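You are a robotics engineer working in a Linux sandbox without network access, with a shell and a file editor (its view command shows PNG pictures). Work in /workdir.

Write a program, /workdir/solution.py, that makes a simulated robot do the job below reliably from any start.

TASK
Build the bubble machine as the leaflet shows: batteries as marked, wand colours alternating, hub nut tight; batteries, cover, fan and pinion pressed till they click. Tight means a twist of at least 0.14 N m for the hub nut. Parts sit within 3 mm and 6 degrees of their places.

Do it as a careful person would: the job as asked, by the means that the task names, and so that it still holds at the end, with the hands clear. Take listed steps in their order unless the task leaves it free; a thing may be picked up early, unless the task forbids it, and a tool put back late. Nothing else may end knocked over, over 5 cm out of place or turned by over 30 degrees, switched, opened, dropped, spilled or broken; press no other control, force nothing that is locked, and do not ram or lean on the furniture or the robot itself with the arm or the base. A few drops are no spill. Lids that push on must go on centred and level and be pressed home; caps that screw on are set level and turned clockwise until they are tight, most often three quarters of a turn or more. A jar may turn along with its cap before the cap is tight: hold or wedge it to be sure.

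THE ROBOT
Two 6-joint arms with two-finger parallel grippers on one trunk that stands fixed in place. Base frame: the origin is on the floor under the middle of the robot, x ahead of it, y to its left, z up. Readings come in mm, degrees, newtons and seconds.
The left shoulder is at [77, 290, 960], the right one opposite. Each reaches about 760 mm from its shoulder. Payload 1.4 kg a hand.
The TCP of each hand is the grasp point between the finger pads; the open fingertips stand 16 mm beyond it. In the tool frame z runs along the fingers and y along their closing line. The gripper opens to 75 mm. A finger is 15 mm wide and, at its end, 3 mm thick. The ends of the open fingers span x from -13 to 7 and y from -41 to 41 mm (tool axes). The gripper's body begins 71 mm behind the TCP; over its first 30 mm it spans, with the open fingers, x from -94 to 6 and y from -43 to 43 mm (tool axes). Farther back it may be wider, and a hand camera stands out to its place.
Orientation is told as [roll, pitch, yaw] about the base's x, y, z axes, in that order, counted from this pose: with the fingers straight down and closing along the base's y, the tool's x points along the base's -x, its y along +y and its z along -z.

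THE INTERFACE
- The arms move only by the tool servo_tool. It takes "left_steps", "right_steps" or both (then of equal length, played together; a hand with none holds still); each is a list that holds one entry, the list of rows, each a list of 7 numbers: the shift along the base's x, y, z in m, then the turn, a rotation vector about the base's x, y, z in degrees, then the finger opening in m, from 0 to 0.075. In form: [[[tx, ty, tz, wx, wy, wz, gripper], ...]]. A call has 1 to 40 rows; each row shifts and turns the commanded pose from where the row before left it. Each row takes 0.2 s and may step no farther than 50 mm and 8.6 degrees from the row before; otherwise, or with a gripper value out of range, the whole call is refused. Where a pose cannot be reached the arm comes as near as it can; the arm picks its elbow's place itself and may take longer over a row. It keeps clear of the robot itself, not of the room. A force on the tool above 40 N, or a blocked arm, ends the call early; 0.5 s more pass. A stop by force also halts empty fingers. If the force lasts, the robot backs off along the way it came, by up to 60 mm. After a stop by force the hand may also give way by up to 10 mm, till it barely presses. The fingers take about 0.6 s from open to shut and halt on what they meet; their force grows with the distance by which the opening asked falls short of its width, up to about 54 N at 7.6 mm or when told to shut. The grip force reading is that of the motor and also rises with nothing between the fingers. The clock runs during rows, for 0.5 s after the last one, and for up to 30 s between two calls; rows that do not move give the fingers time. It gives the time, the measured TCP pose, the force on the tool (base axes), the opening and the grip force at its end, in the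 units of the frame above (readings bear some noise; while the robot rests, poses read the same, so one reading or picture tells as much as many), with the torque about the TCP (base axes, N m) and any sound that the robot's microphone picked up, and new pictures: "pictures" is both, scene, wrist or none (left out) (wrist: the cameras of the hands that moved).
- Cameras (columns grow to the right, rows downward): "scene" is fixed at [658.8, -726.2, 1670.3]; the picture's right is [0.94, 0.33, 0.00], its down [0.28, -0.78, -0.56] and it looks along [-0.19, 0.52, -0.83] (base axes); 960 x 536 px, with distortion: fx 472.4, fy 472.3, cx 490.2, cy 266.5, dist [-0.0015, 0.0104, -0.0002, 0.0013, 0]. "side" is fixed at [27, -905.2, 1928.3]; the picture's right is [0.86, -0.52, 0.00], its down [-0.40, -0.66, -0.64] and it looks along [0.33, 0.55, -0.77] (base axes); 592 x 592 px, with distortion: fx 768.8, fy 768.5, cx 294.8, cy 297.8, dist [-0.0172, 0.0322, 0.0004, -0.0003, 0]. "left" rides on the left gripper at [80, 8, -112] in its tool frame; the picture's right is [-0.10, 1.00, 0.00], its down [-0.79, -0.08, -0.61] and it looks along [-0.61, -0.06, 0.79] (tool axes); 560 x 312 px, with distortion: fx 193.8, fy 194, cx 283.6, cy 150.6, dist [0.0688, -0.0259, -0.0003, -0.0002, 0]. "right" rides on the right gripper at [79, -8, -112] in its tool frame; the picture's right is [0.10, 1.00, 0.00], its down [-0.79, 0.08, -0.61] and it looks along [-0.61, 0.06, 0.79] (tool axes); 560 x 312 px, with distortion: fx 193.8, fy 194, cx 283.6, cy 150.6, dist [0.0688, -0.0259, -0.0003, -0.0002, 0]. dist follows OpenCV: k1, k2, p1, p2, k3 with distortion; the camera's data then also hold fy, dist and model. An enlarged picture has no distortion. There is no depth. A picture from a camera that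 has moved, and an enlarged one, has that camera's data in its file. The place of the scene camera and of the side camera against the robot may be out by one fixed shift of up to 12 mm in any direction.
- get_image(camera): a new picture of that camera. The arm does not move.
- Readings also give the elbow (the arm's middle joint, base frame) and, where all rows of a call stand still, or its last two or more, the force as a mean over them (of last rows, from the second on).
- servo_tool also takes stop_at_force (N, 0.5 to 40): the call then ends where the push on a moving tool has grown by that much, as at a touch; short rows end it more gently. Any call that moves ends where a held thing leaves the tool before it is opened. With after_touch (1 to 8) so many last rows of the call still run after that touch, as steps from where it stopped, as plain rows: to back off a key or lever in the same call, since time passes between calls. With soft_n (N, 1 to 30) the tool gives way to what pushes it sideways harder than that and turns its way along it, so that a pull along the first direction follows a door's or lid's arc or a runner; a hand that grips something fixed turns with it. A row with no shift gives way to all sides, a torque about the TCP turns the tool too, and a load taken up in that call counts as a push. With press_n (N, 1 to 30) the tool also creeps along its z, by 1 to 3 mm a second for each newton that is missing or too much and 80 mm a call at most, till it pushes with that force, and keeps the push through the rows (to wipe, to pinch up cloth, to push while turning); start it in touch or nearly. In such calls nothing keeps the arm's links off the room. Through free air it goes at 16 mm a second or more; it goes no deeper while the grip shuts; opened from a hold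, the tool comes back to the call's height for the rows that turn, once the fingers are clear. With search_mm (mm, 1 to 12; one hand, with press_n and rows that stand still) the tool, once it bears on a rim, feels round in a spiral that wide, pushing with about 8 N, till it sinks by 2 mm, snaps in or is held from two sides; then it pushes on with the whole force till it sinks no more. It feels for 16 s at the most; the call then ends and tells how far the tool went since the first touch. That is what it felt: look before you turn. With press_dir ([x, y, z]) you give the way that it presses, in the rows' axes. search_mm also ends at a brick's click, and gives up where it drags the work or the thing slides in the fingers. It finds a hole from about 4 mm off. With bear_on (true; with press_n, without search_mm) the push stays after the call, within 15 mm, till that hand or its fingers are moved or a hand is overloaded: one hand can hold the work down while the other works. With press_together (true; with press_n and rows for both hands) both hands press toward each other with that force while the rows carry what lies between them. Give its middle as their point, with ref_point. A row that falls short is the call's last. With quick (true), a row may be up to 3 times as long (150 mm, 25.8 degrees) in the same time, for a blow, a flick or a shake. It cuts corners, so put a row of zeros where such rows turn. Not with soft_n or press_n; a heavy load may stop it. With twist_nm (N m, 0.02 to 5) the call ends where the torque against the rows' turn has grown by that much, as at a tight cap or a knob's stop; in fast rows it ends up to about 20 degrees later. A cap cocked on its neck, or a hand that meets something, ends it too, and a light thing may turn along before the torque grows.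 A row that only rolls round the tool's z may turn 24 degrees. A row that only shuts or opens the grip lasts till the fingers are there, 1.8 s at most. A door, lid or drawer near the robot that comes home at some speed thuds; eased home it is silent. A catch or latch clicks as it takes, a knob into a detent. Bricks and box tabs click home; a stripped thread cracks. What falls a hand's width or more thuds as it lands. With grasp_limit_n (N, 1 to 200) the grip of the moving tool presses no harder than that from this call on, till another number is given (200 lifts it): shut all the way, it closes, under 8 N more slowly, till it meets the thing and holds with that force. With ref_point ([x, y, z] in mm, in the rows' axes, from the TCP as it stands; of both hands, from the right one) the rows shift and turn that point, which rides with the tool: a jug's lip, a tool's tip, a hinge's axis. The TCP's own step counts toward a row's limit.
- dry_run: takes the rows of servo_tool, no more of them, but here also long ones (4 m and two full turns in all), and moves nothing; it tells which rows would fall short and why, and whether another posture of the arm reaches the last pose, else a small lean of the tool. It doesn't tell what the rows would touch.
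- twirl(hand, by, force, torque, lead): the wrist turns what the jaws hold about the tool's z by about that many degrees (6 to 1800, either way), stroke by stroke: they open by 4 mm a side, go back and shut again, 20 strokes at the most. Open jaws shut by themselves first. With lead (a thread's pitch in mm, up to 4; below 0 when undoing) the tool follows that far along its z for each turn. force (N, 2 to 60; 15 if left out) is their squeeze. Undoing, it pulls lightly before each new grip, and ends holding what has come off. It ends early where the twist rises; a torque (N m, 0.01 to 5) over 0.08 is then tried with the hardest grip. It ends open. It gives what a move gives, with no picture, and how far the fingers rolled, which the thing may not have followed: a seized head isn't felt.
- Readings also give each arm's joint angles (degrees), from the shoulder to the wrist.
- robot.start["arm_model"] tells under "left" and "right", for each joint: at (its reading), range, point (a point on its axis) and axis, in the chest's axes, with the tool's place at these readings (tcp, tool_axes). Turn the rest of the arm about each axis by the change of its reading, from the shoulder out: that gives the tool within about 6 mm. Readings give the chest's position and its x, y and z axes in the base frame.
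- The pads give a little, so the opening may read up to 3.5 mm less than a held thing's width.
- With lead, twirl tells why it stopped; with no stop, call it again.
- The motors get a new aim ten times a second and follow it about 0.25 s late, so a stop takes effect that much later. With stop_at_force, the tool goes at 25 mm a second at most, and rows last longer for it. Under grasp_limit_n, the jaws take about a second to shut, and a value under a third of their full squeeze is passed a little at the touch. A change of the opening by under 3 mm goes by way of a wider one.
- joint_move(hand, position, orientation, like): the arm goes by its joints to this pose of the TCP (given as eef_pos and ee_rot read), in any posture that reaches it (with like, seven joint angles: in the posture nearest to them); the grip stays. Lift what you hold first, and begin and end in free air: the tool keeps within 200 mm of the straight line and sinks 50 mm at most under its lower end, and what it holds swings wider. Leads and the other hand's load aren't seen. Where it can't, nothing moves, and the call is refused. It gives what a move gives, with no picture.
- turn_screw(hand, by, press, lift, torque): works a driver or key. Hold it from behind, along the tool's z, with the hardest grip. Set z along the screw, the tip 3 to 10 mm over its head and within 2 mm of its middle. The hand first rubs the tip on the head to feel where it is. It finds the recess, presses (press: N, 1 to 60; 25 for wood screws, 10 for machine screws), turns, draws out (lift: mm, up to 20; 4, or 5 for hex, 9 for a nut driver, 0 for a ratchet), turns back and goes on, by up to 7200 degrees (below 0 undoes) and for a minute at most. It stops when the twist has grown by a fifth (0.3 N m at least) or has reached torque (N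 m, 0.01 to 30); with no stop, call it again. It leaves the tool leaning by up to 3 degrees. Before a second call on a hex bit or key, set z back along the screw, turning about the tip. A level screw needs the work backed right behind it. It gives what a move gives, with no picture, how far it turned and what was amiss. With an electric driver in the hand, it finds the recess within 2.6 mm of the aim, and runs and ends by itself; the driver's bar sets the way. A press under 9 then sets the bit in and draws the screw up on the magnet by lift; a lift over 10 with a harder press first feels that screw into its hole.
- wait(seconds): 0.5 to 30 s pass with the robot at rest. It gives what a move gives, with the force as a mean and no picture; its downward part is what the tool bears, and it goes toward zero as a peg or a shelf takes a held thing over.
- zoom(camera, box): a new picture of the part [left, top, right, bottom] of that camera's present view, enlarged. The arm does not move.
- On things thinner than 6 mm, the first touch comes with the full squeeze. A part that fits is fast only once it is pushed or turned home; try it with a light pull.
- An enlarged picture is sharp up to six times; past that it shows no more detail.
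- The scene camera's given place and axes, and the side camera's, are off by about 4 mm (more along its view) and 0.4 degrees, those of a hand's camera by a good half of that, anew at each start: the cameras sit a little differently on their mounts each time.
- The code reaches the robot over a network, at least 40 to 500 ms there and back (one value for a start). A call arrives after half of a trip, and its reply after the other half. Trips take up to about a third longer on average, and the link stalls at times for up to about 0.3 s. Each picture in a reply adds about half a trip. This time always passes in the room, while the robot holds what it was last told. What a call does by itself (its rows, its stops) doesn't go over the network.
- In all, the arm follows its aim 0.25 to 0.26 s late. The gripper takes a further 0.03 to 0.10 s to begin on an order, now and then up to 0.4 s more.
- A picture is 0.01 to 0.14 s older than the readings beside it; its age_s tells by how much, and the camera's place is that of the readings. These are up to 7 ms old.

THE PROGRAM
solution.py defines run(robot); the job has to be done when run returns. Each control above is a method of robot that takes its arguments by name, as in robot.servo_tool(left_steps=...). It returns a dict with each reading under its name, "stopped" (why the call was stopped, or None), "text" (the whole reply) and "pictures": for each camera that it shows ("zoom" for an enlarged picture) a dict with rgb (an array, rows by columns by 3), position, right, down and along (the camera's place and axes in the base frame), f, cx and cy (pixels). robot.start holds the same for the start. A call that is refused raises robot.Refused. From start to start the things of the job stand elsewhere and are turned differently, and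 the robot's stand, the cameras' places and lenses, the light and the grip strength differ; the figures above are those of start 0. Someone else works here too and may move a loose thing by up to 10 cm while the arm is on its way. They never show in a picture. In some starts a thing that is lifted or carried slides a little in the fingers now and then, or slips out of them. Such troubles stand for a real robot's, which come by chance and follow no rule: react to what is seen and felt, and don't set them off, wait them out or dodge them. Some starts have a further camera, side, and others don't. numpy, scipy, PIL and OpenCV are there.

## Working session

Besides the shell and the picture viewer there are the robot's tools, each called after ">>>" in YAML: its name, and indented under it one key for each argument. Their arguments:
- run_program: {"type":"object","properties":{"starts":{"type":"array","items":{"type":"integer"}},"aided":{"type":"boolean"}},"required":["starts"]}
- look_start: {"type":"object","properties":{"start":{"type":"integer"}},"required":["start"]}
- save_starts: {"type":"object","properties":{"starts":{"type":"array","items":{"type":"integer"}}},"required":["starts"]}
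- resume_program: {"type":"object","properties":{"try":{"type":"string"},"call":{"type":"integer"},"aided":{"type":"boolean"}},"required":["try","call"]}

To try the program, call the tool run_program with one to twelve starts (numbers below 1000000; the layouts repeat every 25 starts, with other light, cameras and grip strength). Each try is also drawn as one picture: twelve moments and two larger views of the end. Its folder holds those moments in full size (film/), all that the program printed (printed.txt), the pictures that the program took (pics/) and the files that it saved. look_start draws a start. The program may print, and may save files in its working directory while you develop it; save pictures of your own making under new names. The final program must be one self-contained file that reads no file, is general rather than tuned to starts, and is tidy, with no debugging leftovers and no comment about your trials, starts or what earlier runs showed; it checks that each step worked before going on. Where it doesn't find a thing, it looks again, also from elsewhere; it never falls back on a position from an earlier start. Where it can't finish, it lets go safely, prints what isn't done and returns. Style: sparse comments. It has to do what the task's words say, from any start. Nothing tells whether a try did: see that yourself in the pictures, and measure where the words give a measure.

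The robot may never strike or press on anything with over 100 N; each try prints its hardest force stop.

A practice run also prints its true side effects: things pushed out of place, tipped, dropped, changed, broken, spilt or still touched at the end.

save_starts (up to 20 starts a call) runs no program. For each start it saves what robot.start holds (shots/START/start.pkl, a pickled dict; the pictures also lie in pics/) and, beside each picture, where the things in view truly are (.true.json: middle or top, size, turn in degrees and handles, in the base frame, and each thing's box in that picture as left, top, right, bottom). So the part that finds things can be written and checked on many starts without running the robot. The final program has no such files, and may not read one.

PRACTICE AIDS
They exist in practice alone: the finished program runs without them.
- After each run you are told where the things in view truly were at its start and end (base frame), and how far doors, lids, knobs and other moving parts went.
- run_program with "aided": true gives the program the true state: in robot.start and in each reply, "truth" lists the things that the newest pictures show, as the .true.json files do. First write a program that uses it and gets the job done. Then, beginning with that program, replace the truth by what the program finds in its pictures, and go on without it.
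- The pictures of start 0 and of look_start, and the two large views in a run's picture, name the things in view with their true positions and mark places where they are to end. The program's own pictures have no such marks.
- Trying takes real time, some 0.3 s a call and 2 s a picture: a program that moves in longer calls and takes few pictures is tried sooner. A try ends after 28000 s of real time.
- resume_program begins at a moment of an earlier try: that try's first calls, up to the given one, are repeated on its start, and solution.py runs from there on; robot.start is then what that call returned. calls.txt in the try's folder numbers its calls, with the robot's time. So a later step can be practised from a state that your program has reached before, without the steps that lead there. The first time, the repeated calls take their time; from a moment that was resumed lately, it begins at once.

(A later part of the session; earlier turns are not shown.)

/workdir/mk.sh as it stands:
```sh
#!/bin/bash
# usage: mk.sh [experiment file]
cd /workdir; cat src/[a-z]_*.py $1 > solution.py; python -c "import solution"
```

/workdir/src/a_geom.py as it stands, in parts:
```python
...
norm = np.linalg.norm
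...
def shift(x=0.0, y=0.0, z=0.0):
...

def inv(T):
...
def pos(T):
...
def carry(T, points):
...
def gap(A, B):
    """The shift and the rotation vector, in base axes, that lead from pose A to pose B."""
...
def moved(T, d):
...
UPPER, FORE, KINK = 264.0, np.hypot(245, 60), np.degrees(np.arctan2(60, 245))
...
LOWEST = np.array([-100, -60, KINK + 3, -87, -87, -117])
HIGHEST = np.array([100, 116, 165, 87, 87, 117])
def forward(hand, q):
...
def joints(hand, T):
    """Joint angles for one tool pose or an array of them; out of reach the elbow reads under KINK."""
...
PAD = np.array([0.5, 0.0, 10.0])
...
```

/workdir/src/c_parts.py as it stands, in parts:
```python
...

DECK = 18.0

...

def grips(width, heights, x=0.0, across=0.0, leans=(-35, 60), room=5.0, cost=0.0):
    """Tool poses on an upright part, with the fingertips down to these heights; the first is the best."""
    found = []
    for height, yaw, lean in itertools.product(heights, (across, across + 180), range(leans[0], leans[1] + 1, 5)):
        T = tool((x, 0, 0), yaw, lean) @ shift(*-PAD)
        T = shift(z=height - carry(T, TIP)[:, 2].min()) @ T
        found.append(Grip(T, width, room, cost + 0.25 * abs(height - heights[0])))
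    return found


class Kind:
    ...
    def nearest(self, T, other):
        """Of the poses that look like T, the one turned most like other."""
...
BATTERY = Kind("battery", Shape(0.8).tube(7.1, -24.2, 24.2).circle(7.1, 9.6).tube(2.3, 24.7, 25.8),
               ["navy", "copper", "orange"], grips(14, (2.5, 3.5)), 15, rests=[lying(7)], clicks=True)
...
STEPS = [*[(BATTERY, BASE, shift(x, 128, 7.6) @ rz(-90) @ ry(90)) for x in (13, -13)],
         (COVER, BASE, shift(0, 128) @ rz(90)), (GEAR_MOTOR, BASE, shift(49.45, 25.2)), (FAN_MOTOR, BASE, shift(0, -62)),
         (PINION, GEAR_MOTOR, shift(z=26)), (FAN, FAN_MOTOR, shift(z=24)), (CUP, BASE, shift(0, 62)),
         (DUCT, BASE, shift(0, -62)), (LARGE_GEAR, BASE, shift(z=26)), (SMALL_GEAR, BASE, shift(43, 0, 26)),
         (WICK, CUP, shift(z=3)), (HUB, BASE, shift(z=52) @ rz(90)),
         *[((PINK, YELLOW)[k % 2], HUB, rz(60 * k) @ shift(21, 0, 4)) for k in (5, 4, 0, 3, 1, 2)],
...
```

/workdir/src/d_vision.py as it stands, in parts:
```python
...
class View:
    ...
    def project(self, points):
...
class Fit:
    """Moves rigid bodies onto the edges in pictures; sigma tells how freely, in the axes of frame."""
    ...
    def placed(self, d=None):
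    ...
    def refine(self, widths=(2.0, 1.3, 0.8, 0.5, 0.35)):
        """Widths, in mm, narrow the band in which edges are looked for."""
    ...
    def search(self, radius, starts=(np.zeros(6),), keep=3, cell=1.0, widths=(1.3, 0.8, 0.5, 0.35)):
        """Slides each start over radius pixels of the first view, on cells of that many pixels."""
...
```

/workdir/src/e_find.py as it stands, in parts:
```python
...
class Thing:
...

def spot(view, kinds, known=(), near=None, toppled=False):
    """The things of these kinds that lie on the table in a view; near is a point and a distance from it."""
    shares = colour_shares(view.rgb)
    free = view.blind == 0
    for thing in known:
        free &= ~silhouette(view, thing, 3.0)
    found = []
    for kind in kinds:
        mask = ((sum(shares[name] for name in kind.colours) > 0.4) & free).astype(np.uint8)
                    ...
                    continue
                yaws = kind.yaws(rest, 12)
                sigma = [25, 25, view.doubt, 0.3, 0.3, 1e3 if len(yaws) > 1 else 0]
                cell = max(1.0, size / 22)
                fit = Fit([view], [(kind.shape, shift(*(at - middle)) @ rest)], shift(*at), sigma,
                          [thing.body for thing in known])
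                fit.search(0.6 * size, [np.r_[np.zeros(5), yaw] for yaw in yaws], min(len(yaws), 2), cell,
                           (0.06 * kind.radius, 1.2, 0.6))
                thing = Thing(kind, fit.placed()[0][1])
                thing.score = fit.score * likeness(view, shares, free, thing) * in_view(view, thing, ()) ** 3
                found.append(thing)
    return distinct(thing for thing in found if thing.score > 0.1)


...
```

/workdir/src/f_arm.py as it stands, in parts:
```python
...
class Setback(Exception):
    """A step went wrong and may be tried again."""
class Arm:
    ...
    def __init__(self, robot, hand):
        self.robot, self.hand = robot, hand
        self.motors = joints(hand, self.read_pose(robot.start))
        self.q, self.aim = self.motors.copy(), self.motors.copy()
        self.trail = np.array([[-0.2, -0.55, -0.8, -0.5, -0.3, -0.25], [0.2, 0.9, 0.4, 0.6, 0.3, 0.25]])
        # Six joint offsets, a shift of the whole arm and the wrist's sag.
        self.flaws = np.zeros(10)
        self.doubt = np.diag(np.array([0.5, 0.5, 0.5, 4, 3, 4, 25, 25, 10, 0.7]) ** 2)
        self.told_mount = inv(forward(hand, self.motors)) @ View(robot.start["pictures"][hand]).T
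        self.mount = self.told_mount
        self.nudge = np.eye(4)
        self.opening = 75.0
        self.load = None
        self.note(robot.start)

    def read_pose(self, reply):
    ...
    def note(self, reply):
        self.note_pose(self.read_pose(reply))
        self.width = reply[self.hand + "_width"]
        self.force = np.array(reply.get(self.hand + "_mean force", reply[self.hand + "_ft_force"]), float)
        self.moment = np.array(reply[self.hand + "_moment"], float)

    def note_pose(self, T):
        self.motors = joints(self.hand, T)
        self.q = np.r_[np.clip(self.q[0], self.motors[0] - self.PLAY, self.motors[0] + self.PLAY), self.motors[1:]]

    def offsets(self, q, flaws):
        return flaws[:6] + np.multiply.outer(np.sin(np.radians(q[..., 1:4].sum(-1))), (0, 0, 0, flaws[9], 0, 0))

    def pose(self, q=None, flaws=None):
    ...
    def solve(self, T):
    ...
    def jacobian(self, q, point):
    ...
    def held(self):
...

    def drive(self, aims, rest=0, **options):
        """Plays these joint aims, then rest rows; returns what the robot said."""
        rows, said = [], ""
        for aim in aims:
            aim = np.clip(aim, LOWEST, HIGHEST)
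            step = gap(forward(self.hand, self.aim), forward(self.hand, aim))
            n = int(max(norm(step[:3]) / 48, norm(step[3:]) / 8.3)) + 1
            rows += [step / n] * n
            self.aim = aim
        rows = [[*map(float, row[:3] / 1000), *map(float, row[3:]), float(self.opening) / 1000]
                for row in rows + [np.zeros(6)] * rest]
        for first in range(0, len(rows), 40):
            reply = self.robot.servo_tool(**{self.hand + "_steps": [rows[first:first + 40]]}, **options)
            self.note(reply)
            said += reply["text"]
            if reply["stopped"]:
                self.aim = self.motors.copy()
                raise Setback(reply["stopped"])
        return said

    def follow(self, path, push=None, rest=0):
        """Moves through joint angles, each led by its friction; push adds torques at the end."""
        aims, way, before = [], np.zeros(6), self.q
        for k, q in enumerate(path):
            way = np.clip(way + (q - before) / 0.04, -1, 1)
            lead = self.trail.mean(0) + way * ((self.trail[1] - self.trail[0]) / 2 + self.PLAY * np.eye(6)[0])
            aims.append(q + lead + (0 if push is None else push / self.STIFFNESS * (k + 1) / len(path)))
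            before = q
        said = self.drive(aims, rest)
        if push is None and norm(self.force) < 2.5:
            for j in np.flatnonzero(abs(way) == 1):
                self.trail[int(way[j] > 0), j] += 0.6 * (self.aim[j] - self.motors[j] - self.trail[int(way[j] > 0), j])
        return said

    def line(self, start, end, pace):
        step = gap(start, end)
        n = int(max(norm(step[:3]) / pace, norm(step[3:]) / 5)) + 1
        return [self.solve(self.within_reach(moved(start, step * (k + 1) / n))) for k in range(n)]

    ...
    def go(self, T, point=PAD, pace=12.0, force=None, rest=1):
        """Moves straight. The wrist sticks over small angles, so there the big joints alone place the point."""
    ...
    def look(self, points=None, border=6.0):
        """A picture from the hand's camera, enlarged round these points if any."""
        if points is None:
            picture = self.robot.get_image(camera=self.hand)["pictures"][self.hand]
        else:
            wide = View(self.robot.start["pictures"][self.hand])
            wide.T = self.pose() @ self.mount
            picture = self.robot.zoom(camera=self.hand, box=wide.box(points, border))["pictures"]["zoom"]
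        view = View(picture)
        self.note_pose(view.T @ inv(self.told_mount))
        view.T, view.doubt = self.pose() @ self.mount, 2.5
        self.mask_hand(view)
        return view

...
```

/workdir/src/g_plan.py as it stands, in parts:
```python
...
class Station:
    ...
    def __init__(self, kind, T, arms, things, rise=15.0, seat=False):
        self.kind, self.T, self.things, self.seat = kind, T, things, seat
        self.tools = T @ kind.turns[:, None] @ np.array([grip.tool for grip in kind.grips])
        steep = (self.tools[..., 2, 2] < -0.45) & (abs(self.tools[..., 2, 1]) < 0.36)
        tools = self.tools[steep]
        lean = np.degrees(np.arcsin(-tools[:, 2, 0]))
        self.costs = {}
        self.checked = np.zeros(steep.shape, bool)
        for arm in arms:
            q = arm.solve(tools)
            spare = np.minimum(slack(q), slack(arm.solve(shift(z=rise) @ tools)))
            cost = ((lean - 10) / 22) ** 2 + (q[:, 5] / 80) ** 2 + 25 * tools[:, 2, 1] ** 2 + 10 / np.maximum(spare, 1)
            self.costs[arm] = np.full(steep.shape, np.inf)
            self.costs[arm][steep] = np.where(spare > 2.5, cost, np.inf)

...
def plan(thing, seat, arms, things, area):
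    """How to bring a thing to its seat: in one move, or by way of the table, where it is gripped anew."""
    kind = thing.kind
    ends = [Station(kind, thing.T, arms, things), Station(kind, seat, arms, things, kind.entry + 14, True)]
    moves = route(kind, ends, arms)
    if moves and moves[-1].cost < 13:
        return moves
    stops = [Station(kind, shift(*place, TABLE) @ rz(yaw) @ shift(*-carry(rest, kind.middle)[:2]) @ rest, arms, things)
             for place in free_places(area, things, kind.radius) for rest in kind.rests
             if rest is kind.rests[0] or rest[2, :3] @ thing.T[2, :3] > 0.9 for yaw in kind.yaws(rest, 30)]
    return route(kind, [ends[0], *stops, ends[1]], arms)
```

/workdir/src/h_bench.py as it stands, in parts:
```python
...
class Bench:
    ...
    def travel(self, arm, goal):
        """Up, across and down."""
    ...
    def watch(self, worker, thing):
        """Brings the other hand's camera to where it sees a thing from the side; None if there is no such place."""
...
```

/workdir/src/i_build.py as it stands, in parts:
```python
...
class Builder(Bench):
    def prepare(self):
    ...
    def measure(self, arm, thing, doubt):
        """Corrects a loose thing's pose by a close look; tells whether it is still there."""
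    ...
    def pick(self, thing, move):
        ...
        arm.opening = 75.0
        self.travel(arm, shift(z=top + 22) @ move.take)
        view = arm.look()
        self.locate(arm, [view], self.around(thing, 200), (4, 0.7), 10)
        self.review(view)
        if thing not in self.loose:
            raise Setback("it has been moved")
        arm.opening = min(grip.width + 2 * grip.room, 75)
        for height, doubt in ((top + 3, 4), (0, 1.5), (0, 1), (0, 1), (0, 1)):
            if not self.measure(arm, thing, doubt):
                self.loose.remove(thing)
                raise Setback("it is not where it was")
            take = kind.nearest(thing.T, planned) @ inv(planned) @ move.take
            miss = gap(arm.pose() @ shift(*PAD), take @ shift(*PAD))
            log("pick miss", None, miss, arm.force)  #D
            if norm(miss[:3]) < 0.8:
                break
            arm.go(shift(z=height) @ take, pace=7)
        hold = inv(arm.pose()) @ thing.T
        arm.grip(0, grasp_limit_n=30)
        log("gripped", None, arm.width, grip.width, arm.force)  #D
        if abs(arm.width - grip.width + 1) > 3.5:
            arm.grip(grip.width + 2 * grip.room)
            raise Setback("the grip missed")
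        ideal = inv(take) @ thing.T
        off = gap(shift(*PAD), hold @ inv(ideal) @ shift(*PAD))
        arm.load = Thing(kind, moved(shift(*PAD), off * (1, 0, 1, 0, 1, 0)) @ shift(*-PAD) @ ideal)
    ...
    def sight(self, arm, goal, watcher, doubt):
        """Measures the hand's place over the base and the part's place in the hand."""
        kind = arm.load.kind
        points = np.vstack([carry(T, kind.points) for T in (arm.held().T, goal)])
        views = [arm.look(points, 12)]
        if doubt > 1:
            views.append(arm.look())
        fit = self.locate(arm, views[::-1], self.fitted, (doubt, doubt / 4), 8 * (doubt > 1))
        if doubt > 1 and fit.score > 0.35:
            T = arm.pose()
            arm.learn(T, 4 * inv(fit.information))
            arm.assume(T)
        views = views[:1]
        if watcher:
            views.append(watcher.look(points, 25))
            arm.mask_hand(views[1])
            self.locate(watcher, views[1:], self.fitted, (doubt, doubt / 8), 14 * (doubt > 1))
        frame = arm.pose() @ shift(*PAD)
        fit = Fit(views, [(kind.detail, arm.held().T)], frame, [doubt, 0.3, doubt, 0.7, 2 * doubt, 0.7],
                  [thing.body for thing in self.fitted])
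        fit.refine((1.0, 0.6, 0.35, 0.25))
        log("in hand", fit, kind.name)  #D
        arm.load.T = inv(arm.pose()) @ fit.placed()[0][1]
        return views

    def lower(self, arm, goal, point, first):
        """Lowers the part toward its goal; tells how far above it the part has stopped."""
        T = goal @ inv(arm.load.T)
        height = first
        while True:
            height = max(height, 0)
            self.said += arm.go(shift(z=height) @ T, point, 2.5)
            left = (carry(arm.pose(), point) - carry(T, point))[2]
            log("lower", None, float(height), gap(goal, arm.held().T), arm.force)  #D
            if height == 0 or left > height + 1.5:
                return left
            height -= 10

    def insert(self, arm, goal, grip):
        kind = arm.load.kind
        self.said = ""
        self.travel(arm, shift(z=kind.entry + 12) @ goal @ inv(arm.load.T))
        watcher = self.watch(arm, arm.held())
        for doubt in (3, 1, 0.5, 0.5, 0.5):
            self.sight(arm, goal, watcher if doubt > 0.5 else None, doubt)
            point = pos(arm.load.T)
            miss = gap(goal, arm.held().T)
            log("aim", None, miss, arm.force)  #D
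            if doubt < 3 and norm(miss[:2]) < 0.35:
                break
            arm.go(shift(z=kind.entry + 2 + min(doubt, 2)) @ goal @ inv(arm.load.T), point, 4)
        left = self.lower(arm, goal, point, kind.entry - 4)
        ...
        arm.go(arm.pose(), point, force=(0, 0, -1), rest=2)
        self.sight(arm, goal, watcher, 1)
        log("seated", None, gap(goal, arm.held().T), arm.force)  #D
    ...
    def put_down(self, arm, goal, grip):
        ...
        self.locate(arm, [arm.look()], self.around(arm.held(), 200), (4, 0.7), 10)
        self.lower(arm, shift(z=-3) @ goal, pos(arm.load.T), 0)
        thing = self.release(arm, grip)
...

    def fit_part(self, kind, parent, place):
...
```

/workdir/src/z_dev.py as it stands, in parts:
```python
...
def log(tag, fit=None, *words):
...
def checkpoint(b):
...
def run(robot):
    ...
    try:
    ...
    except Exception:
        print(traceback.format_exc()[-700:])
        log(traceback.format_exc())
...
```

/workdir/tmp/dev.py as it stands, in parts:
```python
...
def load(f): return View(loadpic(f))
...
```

View /workdir/tmp/m.png

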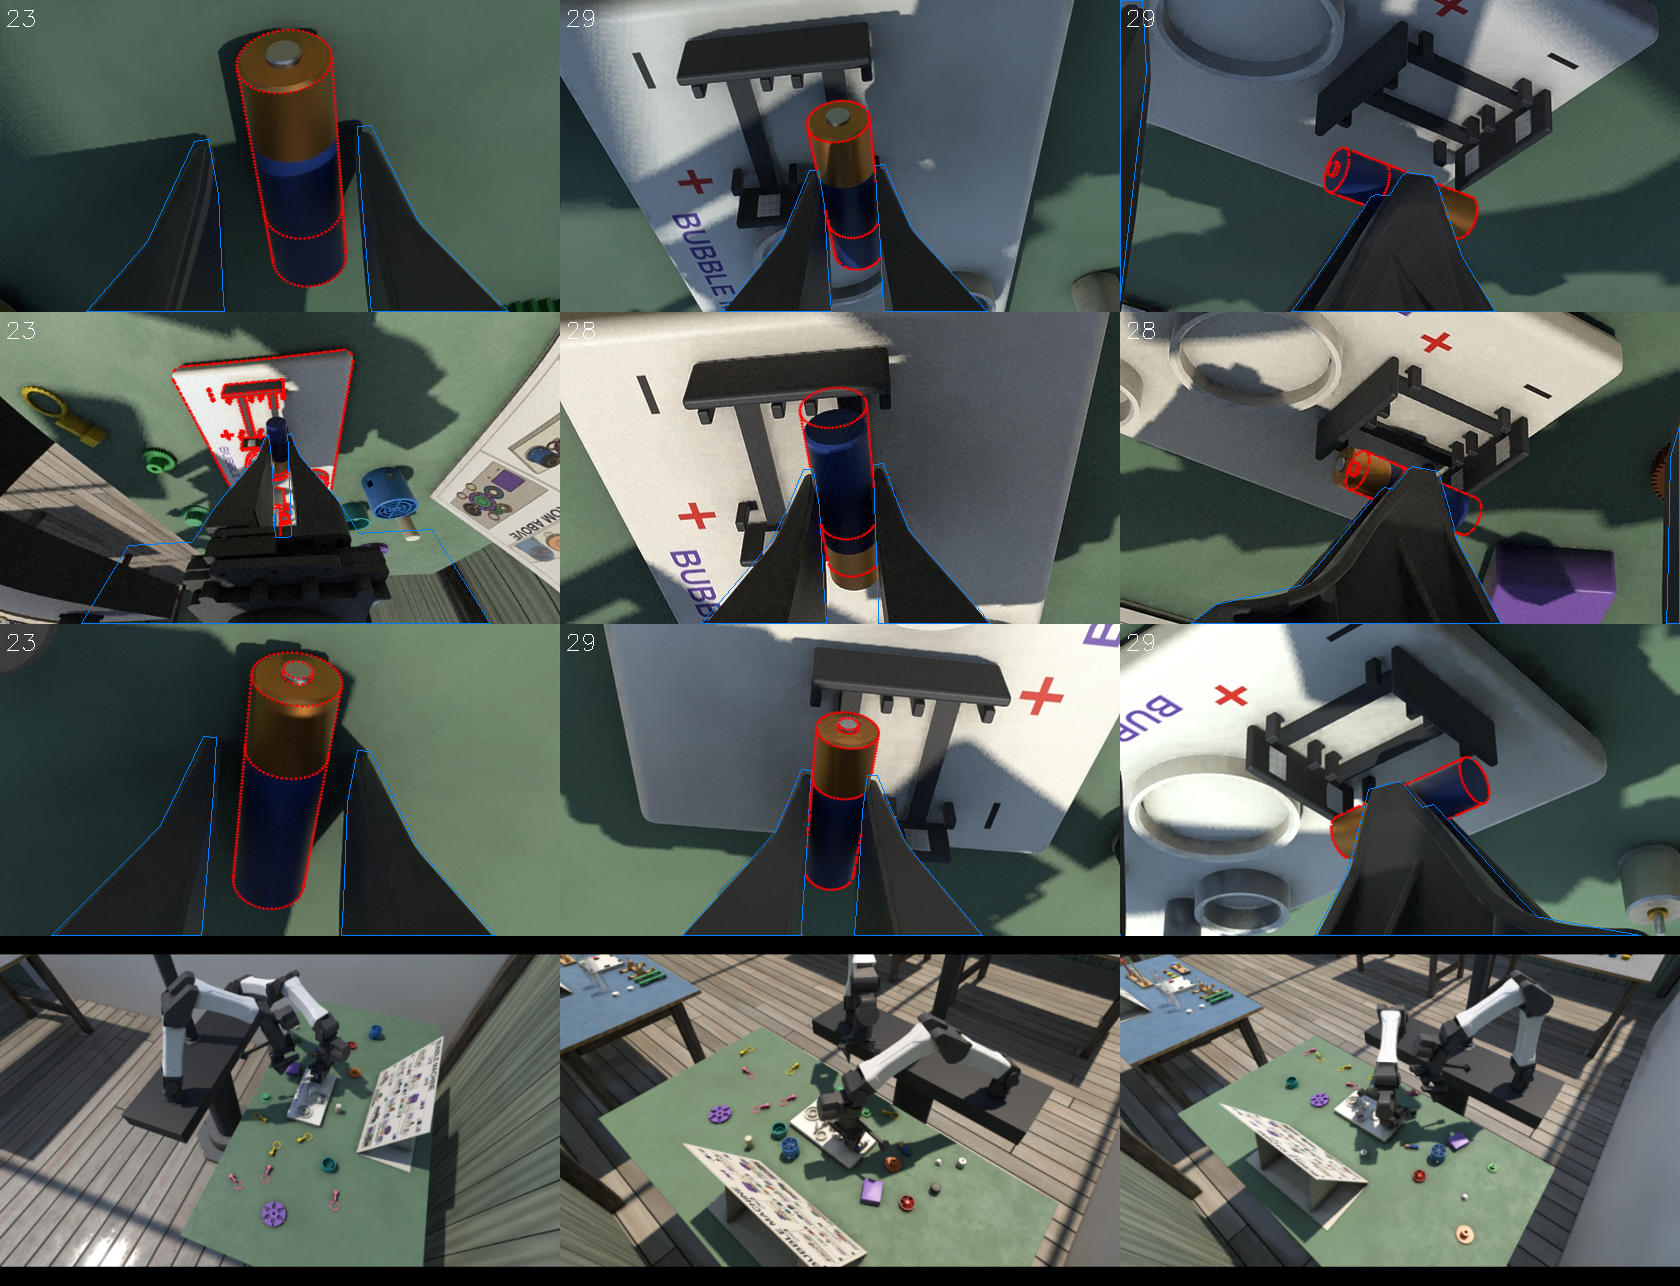

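```bash
cd /workdir && python - <<'E'
def sub(f,*pairs):
    s=open(f).read()
    for a,b in pairs:
        if isinstance(a,tuple):
            i=s.index(a[0]); j=s.index(a[1],i) if a[1] else len(s); s=s[:i]+b+s[j:]
        else:
            assert s.count(a)==1,(f,a,s.count(a)); s=s.replace(a,b)
    open(f,'w').write(s)
import inspect
open('tmp/ed.py','w').write('''def sub(f,*pairs):
    f='/workdir/src/'+f; s=open(f).read()
    for a,b in pairs:
        if isinstance(a,tuple):
            i=s.index(a[0]); j=s.index(a[1],i) if a[1] else len(s); s=s[:i]+b+s[j:]
        else:
            assert s.count(a)==1,(f,a,s.count(a)); s=s.replace(a,b)
    open(f,'w').write(s)
''')
sub('src/f_arm.py',
(("        self.motors = joints(hand, self.read_pose(robot.start))","        # Six joint"),'''        self.command = self.read_pose(robot.start)
        self.q = joints(hand, self.command)
        # How far each joint's aim runs ahead of it, backward and forward.
        self.trail = np.array([[-0.25, -0.9, -0.7, -0.42, -0.33, -0.26], [0.25, 0.78, 0.45, 0.35, 0.33, 0.26]])
'''),
("inv(forward(hand, self.motors)) @ View","inv(self.command) @ View"),
("        self.load = None\n","        self.load = None\n        self.heard = \"\"\n"),
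("        self.note_pose(self.read_pose(reply))\n",'''        self.motors = joints(self.hand, self.read_pose(reply))
        self.q = np.r_[np.clip(self.q[0], self.motors[0] - self.PLAY, self.motors[0] + self.PLAY), self.motors[1:]]
        self.heard += "".join(line for line in reply["text"].splitlines() if line.startswith("heard"))
'''),
(("    def note_pose","    def offsets"),""),
("        self.note_pose(view.T @ inv(self.told_mount))\n",""),
(("    def drive","    def line"),'''    def drive(self, aims, rest=0, **options):
        """Plays these joint aims, then rows that stand still. The robot takes rows to 0.1 mm and 0.01 degrees."""
        rows = []
        for aim in aims:
            goal = forward(self.hand, np.clip(aim, LOWEST, HIGHEST))
            step = gap(self.command, goal)
            for n in range(int(max(norm(step[:3]) / 48, norm(step[3:]) / 8.3)) + 1, 0, -1):
                step = gap(self.command, goal) / n
                rows.append(np.r_[step[:3].round(1), step[3:].round(2)])
                self.command = moved(self.command, rows[-1])
        rows = [[*(row[:3] / 1000).tolist(), *row[3:].tolist(), float(self.opening) / 1000]
                for row in rows + [np.zeros(6)] * rest]
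        for first in range(0, len(rows), 40):
            reply = self.robot.servo_tool(**{self.hand + "_steps": [rows[first:first + 40]]}, **options)
            self.note(reply)
            if reply["stopped"]:
                self.command = self.read_pose(reply)
                raise Setback(reply["stopped"])

    def follow(self, path, push=None, rest=0):
        """Moves through joint angles, each led by its friction; push adds torques toward the end."""
        aims, way, before = [], np.zeros(6), self.q
        for k, q in enumerate(path):
            q = q + (0 if push is None else push / self.STIFFNESS * (k + 1) / len(path))
            way = np.clip(way + (q - before) / 0.04, -1, 1)
            aims.append(q + self.trail.mean(0) + way * ((self.trail[1] - self.trail[0]) / 2 + self.PLAY * np.eye(6)[0]))
            before = q
        self.drive(aims, rest)
        if push is None and norm(self.force) < 2.5:
            for j in np.flatnonzero(abs(way) == 1):
                side = int(way[j] > 0)
                self.trail[side, j] += 0.25 * np.clip(aims[-1][j] - self.motors[j] - self.trail[side, j], -0.4, 0.4)

'''),
(("    def go(","    def grip"),'''    def go(self, T, point=PAD, pace=12.0, rest=0):
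        """Moves straight. The wrist sticks over small angles, so there the big joints alone place the point."""
        path = np.array(self.line(self.pose(), T, pace))
        wanted = carry(self.pose(path[-1]), point)
        goal = np.where(abs(path[-1] - self.q) < (0, 0, 0, 0.4, 0.4, 0.4), self.q, path[-1])
        goal[:3] += np.linalg.solve(self.jacobian(goal, point)[:3, :3], wanted - carry(self.pose(goal), point))
        if abs(goal - path[-1]).max() < 1:
            path += np.outer(np.arange(1, len(path) + 1) / len(path), goal - path[-1])
        self.follow(path, rest=rest)

    def push(self, point, force, twist=0.0):
        """Presses a point of the tool down with a force in N, and twists about the vertical by N m."""
        slopes = self.jacobian(self.q, point)
        self.follow([self.q] * 2, np.degrees(-force * slopes[2]) / 1000 + twist * slopes[5], 2)

'''))
sub('src/e_find.py',
("def spot(",'''def right_way_round(view, thing):
    """Turns a battery so that its plus end is the less blue one."""
    if thing.kind is BATTERY:
        ends = view.project(carry(thing.T, [(0, 0, 17), (0, 0, -17)]))
        plus, minus = (np.log(cv2.getRectSubPix(view.rgb, (7, 7), tuple(end)).mean((0, 1)) + 12) for end in ends)
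        if plus[2] - plus[0] > minus[2] - minus[0]:
            thing.T = moved(thing.T, np.array([0, 0, 0, 0, 0, 180]))
    return thing


def spot('''),
("thing = Thing(kind, fit.placed()[0][1])","thing = right_way_round(view, Thing(kind, fit.placed()[0][1]))"))
sub('src/g_plan.py',
("            self.costs[arm] = np.full","            cost += ((60 if seat else 35) / np.maximum(q[:, 2] - KINK, 12)) ** 2\n            self.costs[arm] = np.full"),
("moves[-1].cost < 13","moves[-1].cost < 16"))
sub('src/c_parts.py',("DECK = 18.0","DECK = 19.0"))
sub('src/i_build.py',
(("        for height, doubt in ((top + 3, 4)","        hold = inv"),'''        for height, doubt in ((top + 4, 4), (3, 1.5), (0, 1), (0, 1)):
            if not self.measure(arm, thing, doubt):
                self.loose.remove(thing)
                raise Setback("it is not where it was")
            take = kind.nearest(thing.T, planned) @ inv(planned) @ move.take
            for k in range(1 if height else 6):
                miss = carry(take, PAD) - carry(arm.pose(), PAD)
                log("pick miss", None, miss, arm.force)  #D
                if norm(miss) < 1.2:
                    break
                arm.go(shift(z=height) @ take, pace=7, rest=1)
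            if height == k == 0:
                break
'''),
("        fit.refine((1.0, 0.6, 0.35, 0.25))\n        log(\"in hand\"",'''        fit.refine((1.0, 0.6, 0.35, 0.25))
        if doubt > 1 or fit.score < 0.75 * arm.load.score:
            slid = Fit(views, fit.bodies, frame, [7, 0.3, 7, 0.7, 10, 0.7], fit.blockers)
            starts = [np.r_[depth * arm.mount[:3, 2] * (1, 0, 1), 0, tilt, 0] for depth in (-6, 0, 6) for tilt in (-14, -7, 0, 7, 14)]
            scale = views[0].scale(pos(frame))
            slid.search(10 * scale, starts, 4, max(scale / 2, 1), (3, 2, 1.3, 0.8, 0.5, 0.35, 0.25))
            log("slid?", slid)  #D
            fit = slid if slid.score > 1.15 * fit.score else fit
        arm.load.score = fit.score
        log("in hand"'''),
(("    def lower","        self.sight(arm, goal, watcher, 1)"),'''    def lower(self, arm, goal, entry):
        """Lowers the part step by step till it bears on something; tells how far above its goal that is."""
        T, point = goal @ inv(arm.load.T), pos(arm.load.T)
        height = aim = arm.held().T[2, 3] - goal[2, 3]
        while aim > -4 and height - aim < 5:
            aim = max(aim - (3.5 if height > entry - 2 else 9), -4)
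            arm.go(shift(z=aim) @ T, point, 4)
            height = arm.held().T[2, 3] - goal[2, 3]
            log("lower", None, float(aim), gap(goal, arm.held().T), arm.force)  #D
        return height

    def insert(self, arm, goal, grip):
        kind = arm.load.kind
        self.travel(arm, shift(z=kind.entry + 10) @ goal @ inv(arm.load.T))
        watcher = self.watch(arm, arm.held())
        arm.heard = ""
        for attempt in range(8):
            if attempt % 2 == 0:
                self.sight(arm, goal, watcher, 1 if attempt else 3)
            point = pos(arm.load.T)
            log("aim", None, gap(goal, arm.held().T), arm.force)  #D
            arm.go(shift(z=kind.entry + 5) @ goal @ inv(arm.load.T), point, 4, 1)
            if attempt == 0:
                self.sight(arm, goal, None, 0.7)
            height = self.lower(arm, goal, kind.entry)
            for force in (5, 10, 15, 20, 25) if kind.clicks else (5,):
                arm.push(point, force)
                height = arm.held().T[2, 3] - goal[2, 3]
                log("press", None, force, gap(goal, arm.held().T), arm.force, arm.moment)  #D
                if arm.heard or height > kind.entry - 2:
                    break
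            if arm.heard or height < 1.5:
                break
            log("PECK", None, kind.name)  #D
            arm.go(shift(z=kind.entry + 8) @ goal @ inv(arm.load.T), point, 4, 1)
        else:
            raise Setback("it does not go in")
        arm.push(point, 0)
'''),
("        self.said = \"\"\n",""),
("self.lower(arm, shift(z=-3) @ goal, pos(arm.load.T), 0)","self.lower(arm, goal, 20)"))
E
cat > exp/e8.py <<'E'
def experiment(robot):
    b=Builder(robot)
    b.prepare()
    k=int(robot.start['left_eef_pos'][0]*10)
    for step in {3106:STEPS[:7]}.get(k,STEPS[3:12] if 'side' in robot.start['pictures'] and b.fitted[0].T[1,3]>-105 else STEPS[7:8]+STEPS[9:10]+STEPS[12:19]):
        checkpoint(b)
        b.fit_part(*step)
E
sed -i 's/traceback.format_exc()\[-700:\]/traceback.format_exc()[-200:]/' src/z_dev.py
cat > lg.sh <<'E'
#!/bin/bash
# lg.sh run pattern
grep -hE "$2" /workdir/runs/$1/log.txt | sed 's/ sd\[.*//; s/np.float64//g; s/array//g; s/  */ /g; s/\[ /[/g' | cut -c1-${3:-170}
E
chmod +x lg.sh; ./mk.sh exp/e8.py
```

```text
(no output)
```

>>> run_program:
  starts: [0,1,11]

```text
start 0: the program ran to its end; ended at 477 s after 286 calls; force stops 0; side effects: none; picture: runs/013_start0/film.png
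truly, at the start (base frame, mm): fan motor middle [538.0, 308.0, 757.0], turned 26.0 degrees; gear motor middle [400.0, 407.0, 758.0], turned -33.0 degrees; fan duct middle [698.0, 410.0, 765.0], turned 31.0 degrees; small gear middle [353.0, 261.0, 749.0], turned -116.0 degrees; large gear middle [658.0, 140.0, 753.0], turned 170.0 degrees; wick holder middle [657.0, -325.0, 755.0], turned -137.0 degrees; foam wick middle [632.0, -85.0, 763.0], turned -7.0 degrees; wand hub middle [535.0, -542.0, 745.0], turned 106.0 degrees; yellow bubble wand middle [352.0, -217.0, 748.0], turned 166.0 degrees; pink bubble wand middle [464.0, -425.0, 748.0], turned -90.0 degrees; yellow bubble wand middle [546.0, -245.0, 748.0], turned 48.0 degrees; pink bubble wand middle [373.0, -486.0, 748.0], turned -25.0 degrees; yellow bubble wand middle [454.0, -323.0, 748.0], turned 82.0 degrees; pink bubble wand middle [710.0, -434.0, 748.0], turned -80.0 degrees; battery middle [455.0, 203.0, 747.0], turned -90.0 degrees; battery middle [373.0, 176.0, 747.0], turned -111.0 degrees
truly, at the end (base frame, mm): fan motor middle [511.0, -142.0, 776.0], turned -6.0 degrees; gear motor middle [559.0, -55.0, 777.0], turned -102.0 degrees; fan duct middle [698.0, 410.0, 765.0], turned 31.0 degrees; small gear middle [353.0, 261.0, 749.0], turned -116.0 degrees; large gear middle [658.0, 140.0, 753.0], turned 170.0 degrees; wick holder middle [657.0, -325.0, 755.0], turned -137.0 degrees; foam wick middle [632.0, -85.0, 763.0], turned -7.0 degrees; wand hub middle [535.0, -542.0, 745.0], turned 106.0 degrees; yellow bubble wand middle [352.0, -217.0, 748.0], turned 166.0 degrees; pink bubble wand middle [464.0, -425.0, 748.0], turned -90.0 degrees; yellow bubble wand middle [546.0, -245.0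, 748.0], turned 48.0 degrees; pink bubble wand middle [373.0, -486.0, 748.0], turned -25.0 degrees; yellow bubble wand middle [454.0, -323.0, 748.0], turned 82.0 degrees; pink bubble wand middle [710.0, -434.0, 748.0], turned -80.0 degrees; battery middle [497.0, 48.0, 768.0], turned -90.0 degrees; battery middle [523.0, 48.0, 768.0], turned -90.0 degrees
calls 286 sim 475 wall 768 cpu 30

start 1: the program ran to its end; ended at 153 s after 119 calls; force stops 0; side effects: bm gear motor is still touched; bm chassis is still touched; picture: runs/013_start1/film.png
truly, at the start (base frame, mm): fan motor middle [298.0, 331.0, 757.0], turned 10.0 degrees; gear motor middle [424.0, 315.0, 758.0], turned -177.0 degrees; fan duct middle [609.0, -92.0, 765.0], turned 150.0 degrees; small gear middle [326.0, -14.0, 749.0], turned -179.0 degrees; large gear middle [435.0, 175.0, 753.0], turned -155.0 degrees; wick holder middle [581.0, -178.0, 755.0], turned -112.0 degrees; foam wick middle [677.0, -209.0, 763.0], turned 121.0 degrees; wand hub middle [665.0, -394.0, 745.0], turned 113.0 degrees; yellow bubble wand middle [341.0, -375.0, 748.0], turned 4.0 degrees; pink bubble wand middle [469.0, -488.0, 748.0], turned 90.0 degrees; yellow bubble wand middle [390.0, -603.0, 748.0], turned -171.0 degrees; pink bubble wand middle [554.0, -310.0, 748.0], turned -29.0 degrees; yellow bubble wand middle [276.0, 52.0, 748.0], turned 117.0 degrees; pink bubble wand middle [466.0, -268.0, 748.0], turned -21.0 degrees; battery middle [357.0, 92.0, 747.0], turned -97.0 degrees; battery middle [366.0, 169.0, 747.0], turned -116.0 degrees
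truly, at the end (base frame, mm): fan motor middle [298.0, 331.0, 757.0], turned 10.0 degrees; gear motor middle [509.0, -55.0, 790.0], turned 113.0 degrees; fan duct middle [609.0, -92.0, 765.0], turned 150.0 degrees; small gear middle [326.0, -14.0, 749.0], turned -179.0 degrees; large gear middle [435.0, 175.0, 753.0], turned -155.0 degrees; wick holder middle [581.0, -178.0, 755.0], turned -112.0 degrees; foam wick middle [677.0, -209.0, 763.0], turned 121.0 degrees; wand hub middle [665.0, -394.0, 745.0], turned 113.0 degrees; yellow bubble wand middle [341.0, -375.0, 748.0], turned 4.0 degrees; pink bubble wand middle [469.0, -488.0, 748.0], turned 90.0 degrees; yellow bubble wand middle [390.0, -603.0, 748.0], turned -171.0 degrees; pink bubble wand middle [554.0, -310.0, 748.0], turned -29.0 degrees; yellow bubble wand middle [276.0, 52.0, 748.0], turned 117.0 degrees; pink bubble wand middle [466.0, -268.0, 748.0], turned -21.0 degrees; battery middle [357.0, 92.0, 747.0], turned -97.0 degrees; battery middle [366.0, 169.0, 747.0], turned -116.0 degrees
)
           ~~~~~~~~~~~^^^^^^^^^^^^^^^^^^^^^^^^^^^^^^^^^^^^^^^^^^^^^^^^^^^^^^^
  File "solution.py", line 1428, in insert
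    raise Setback("it does not go in")
<run_path>.Setback: it does not go in

calls 119 sim 153 wall 260 cpu 15

start 11: the program ran to its end; ended at 297 s after 224 calls; force stops 0; side effects: none; picture: runs/013_start11/film.png
truly, at the start (base frame, mm): fan motor middle [614.0, -10.0, 757.0], turned -62.0 degrees; gear motor middle [344.0, 5.0, 758.0], turned 86.0 degrees; fan duct middle [455.0, 203.0, 765.0], turned 90.0 degrees; small gear middle [372.0, 377.0, 749.0], turned -159.0 degrees; large gear middle [627.0, 417.0, 753.0], turned 59.0 degrees; wick holder middle [548.0, -521.0, 755.0], turned 38.0 degrees; foam wick middle [367.0, -205.0, 763.0], turned 153.0 degrees; wand hub middle [536.0, -350.0, 745.0], turned -47.0 degrees; yellow bubble wand middle [289.0, -260.0, 748.0], turned -80.0 degrees; pink bubble wand middle [260.0, -71.0, 748.0], turned -65.0 degrees; yellow bubble wand middle [326.0, -421.0, 748.0], turned -37.0 degrees; pink bubble wand middle [350.0, -652.0, 748.0], turned -22.0 degrees; yellow bubble wand middle [348.0, -575.0, 748.0], turned 68.0 degrees; pink bubble wand middle [385.0, -301.0, 748.0], turned 111.0 degrees; battery middle [302.0, 51.0, 747.0], turned -93.0 degrees; battery middle [480.0, 102.0, 747.0], turned -58.0 degrees
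truly, at the end (base frame, mm): fan motor middle [614.0, -10.0, 757.0], turned -62.0 degrees; gear motor middle [344.0, 5.0, 758.0], turned 86.0 degrees; fan duct middle [455.0, 203.0, 765.0], turned 90.0 degrees; small gear middle [372.0, 377.0, 749.0], turned -159.0 degrees; large gear middle [461.0, -154.0, 798.0], turned 2.0 degrees; wick holder middle [459.0, -92.0, 774.0], turned 68.0 degrees; foam wick middle [367.0, -205.0, 763.0], turned 153.0 degrees; wand hub middle [461.0, -154.0, 816.0], turned -27.0 degrees; yellow bubble wand middle [502.0, -174.0, 822.0], turned -27.0 degrees; pink bubble wand middle [463.0, -200.0, 822.0], turned -87.0 degrees; yellow bubble wand middle [326.0, -421.0, 748.0], turned -37.0 degrees; pink bubble wand middle [493.0, -483.0, 748.0], turned 8.0 degrees; yellow bubble wand middle [348.0, -575.0, 748.0], turned 68.0 degrees; pink bubble wand middle [385.0, -301.0, 748.0], turned 111.0 degrees; battery middle [302.0, 51.0, 747.0], turned -93.0 degrees; battery middle [480.0, 102.0, 747.0], turned -58.0 degrees
File "solution.py", line 889, in drive
    raise Setback(reply["stopped"])
<run_path>.Setback: stopped in row 21 (right hand): the held thing left the tool; the commanded pose is now the measured one

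calls 224 sim 297 wall 537 cpu 31
```

```bash
cd /workdir; ls; ls src exp tmp runs; wc -l src/*.py; cat mk.sh lg.sh
```

```text
exp
lg.sh
mk.sh
pics
runs
shots
solution.py
src
start0
tmp
exp:
base.py
e1.py
e10.py
e2.py
e3.py
e4.py
e5.py
e6.py
e7.py
e8.py
e9.py

runs:
002_start0
003_start0
004_start12
004_start18
005_start18
006_start0
006_start18
007_start0
007_start12
007_start18
007_start25
007_start37
007_start43
008_start18
009_start0
009_start12
009_start18
010_start0
010_start1
010_start11
011_start0
011_start18
012_start18
013_start0
013_start1
013_start11

src:
a_geom.py
b_shape.py
c_parts.py
d_vision.py
e_find.py
f_arm.py
g_plan.py
h_bench.py
i_build.py
z_dev.py

tmp:
bp.pkl
cal.pkl
cal1.py
cal2.py
cal3.py
cal4.pkl
cal4.py
cal5.py
cal6.pkl
cal6.py
cal7.py
cal8.py
col1.py
dev.py
ed.py
f1.py
f2.py
f3.py
fitbase.py
fitparts.py
g1.py
g2.pkl
g2.py
ik1.py
ik2.py
ik3.py
j1.py
j2.py
j3.py
k1.py
kin0.py
lay.pkl
lay.py
leaf.png
leaf.py
m.png
m2.png
models.py
mont.py
o1.txt
o2.py
o2.txt
o3.py
ortho.py
p1.py
rad.py
s1.py
s2.py
sheet.png
sheet.py
v1.py
z5.pkl
  176 src/a_geom.py
  106 src/b_shape.py
  143 src/c_parts.py
  221 src/d_vision.py
  122 src/e_find.py
  204 src/f_arm.py
  105 src/g_plan.py
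  198 src/h_bench.py
  207 src/i_build.py
   93 src/z_dev.py
 1575 total
#!/bin/bash
# usage: mk.sh [experiment file]
cd /workdir; cat src/[a-z]_*.py $1 > solution.py; python -c "import solution" 
#!/bin/bash
# lg.sh run pattern
grep -hE "$2" /workdir/runs/$1/log.txt | sed 's/ sd\[.*//; s/np.float64//g; s/array//g; s/  */ /g; s/\[ /[/g' | cut -c1-${3:-170}
```

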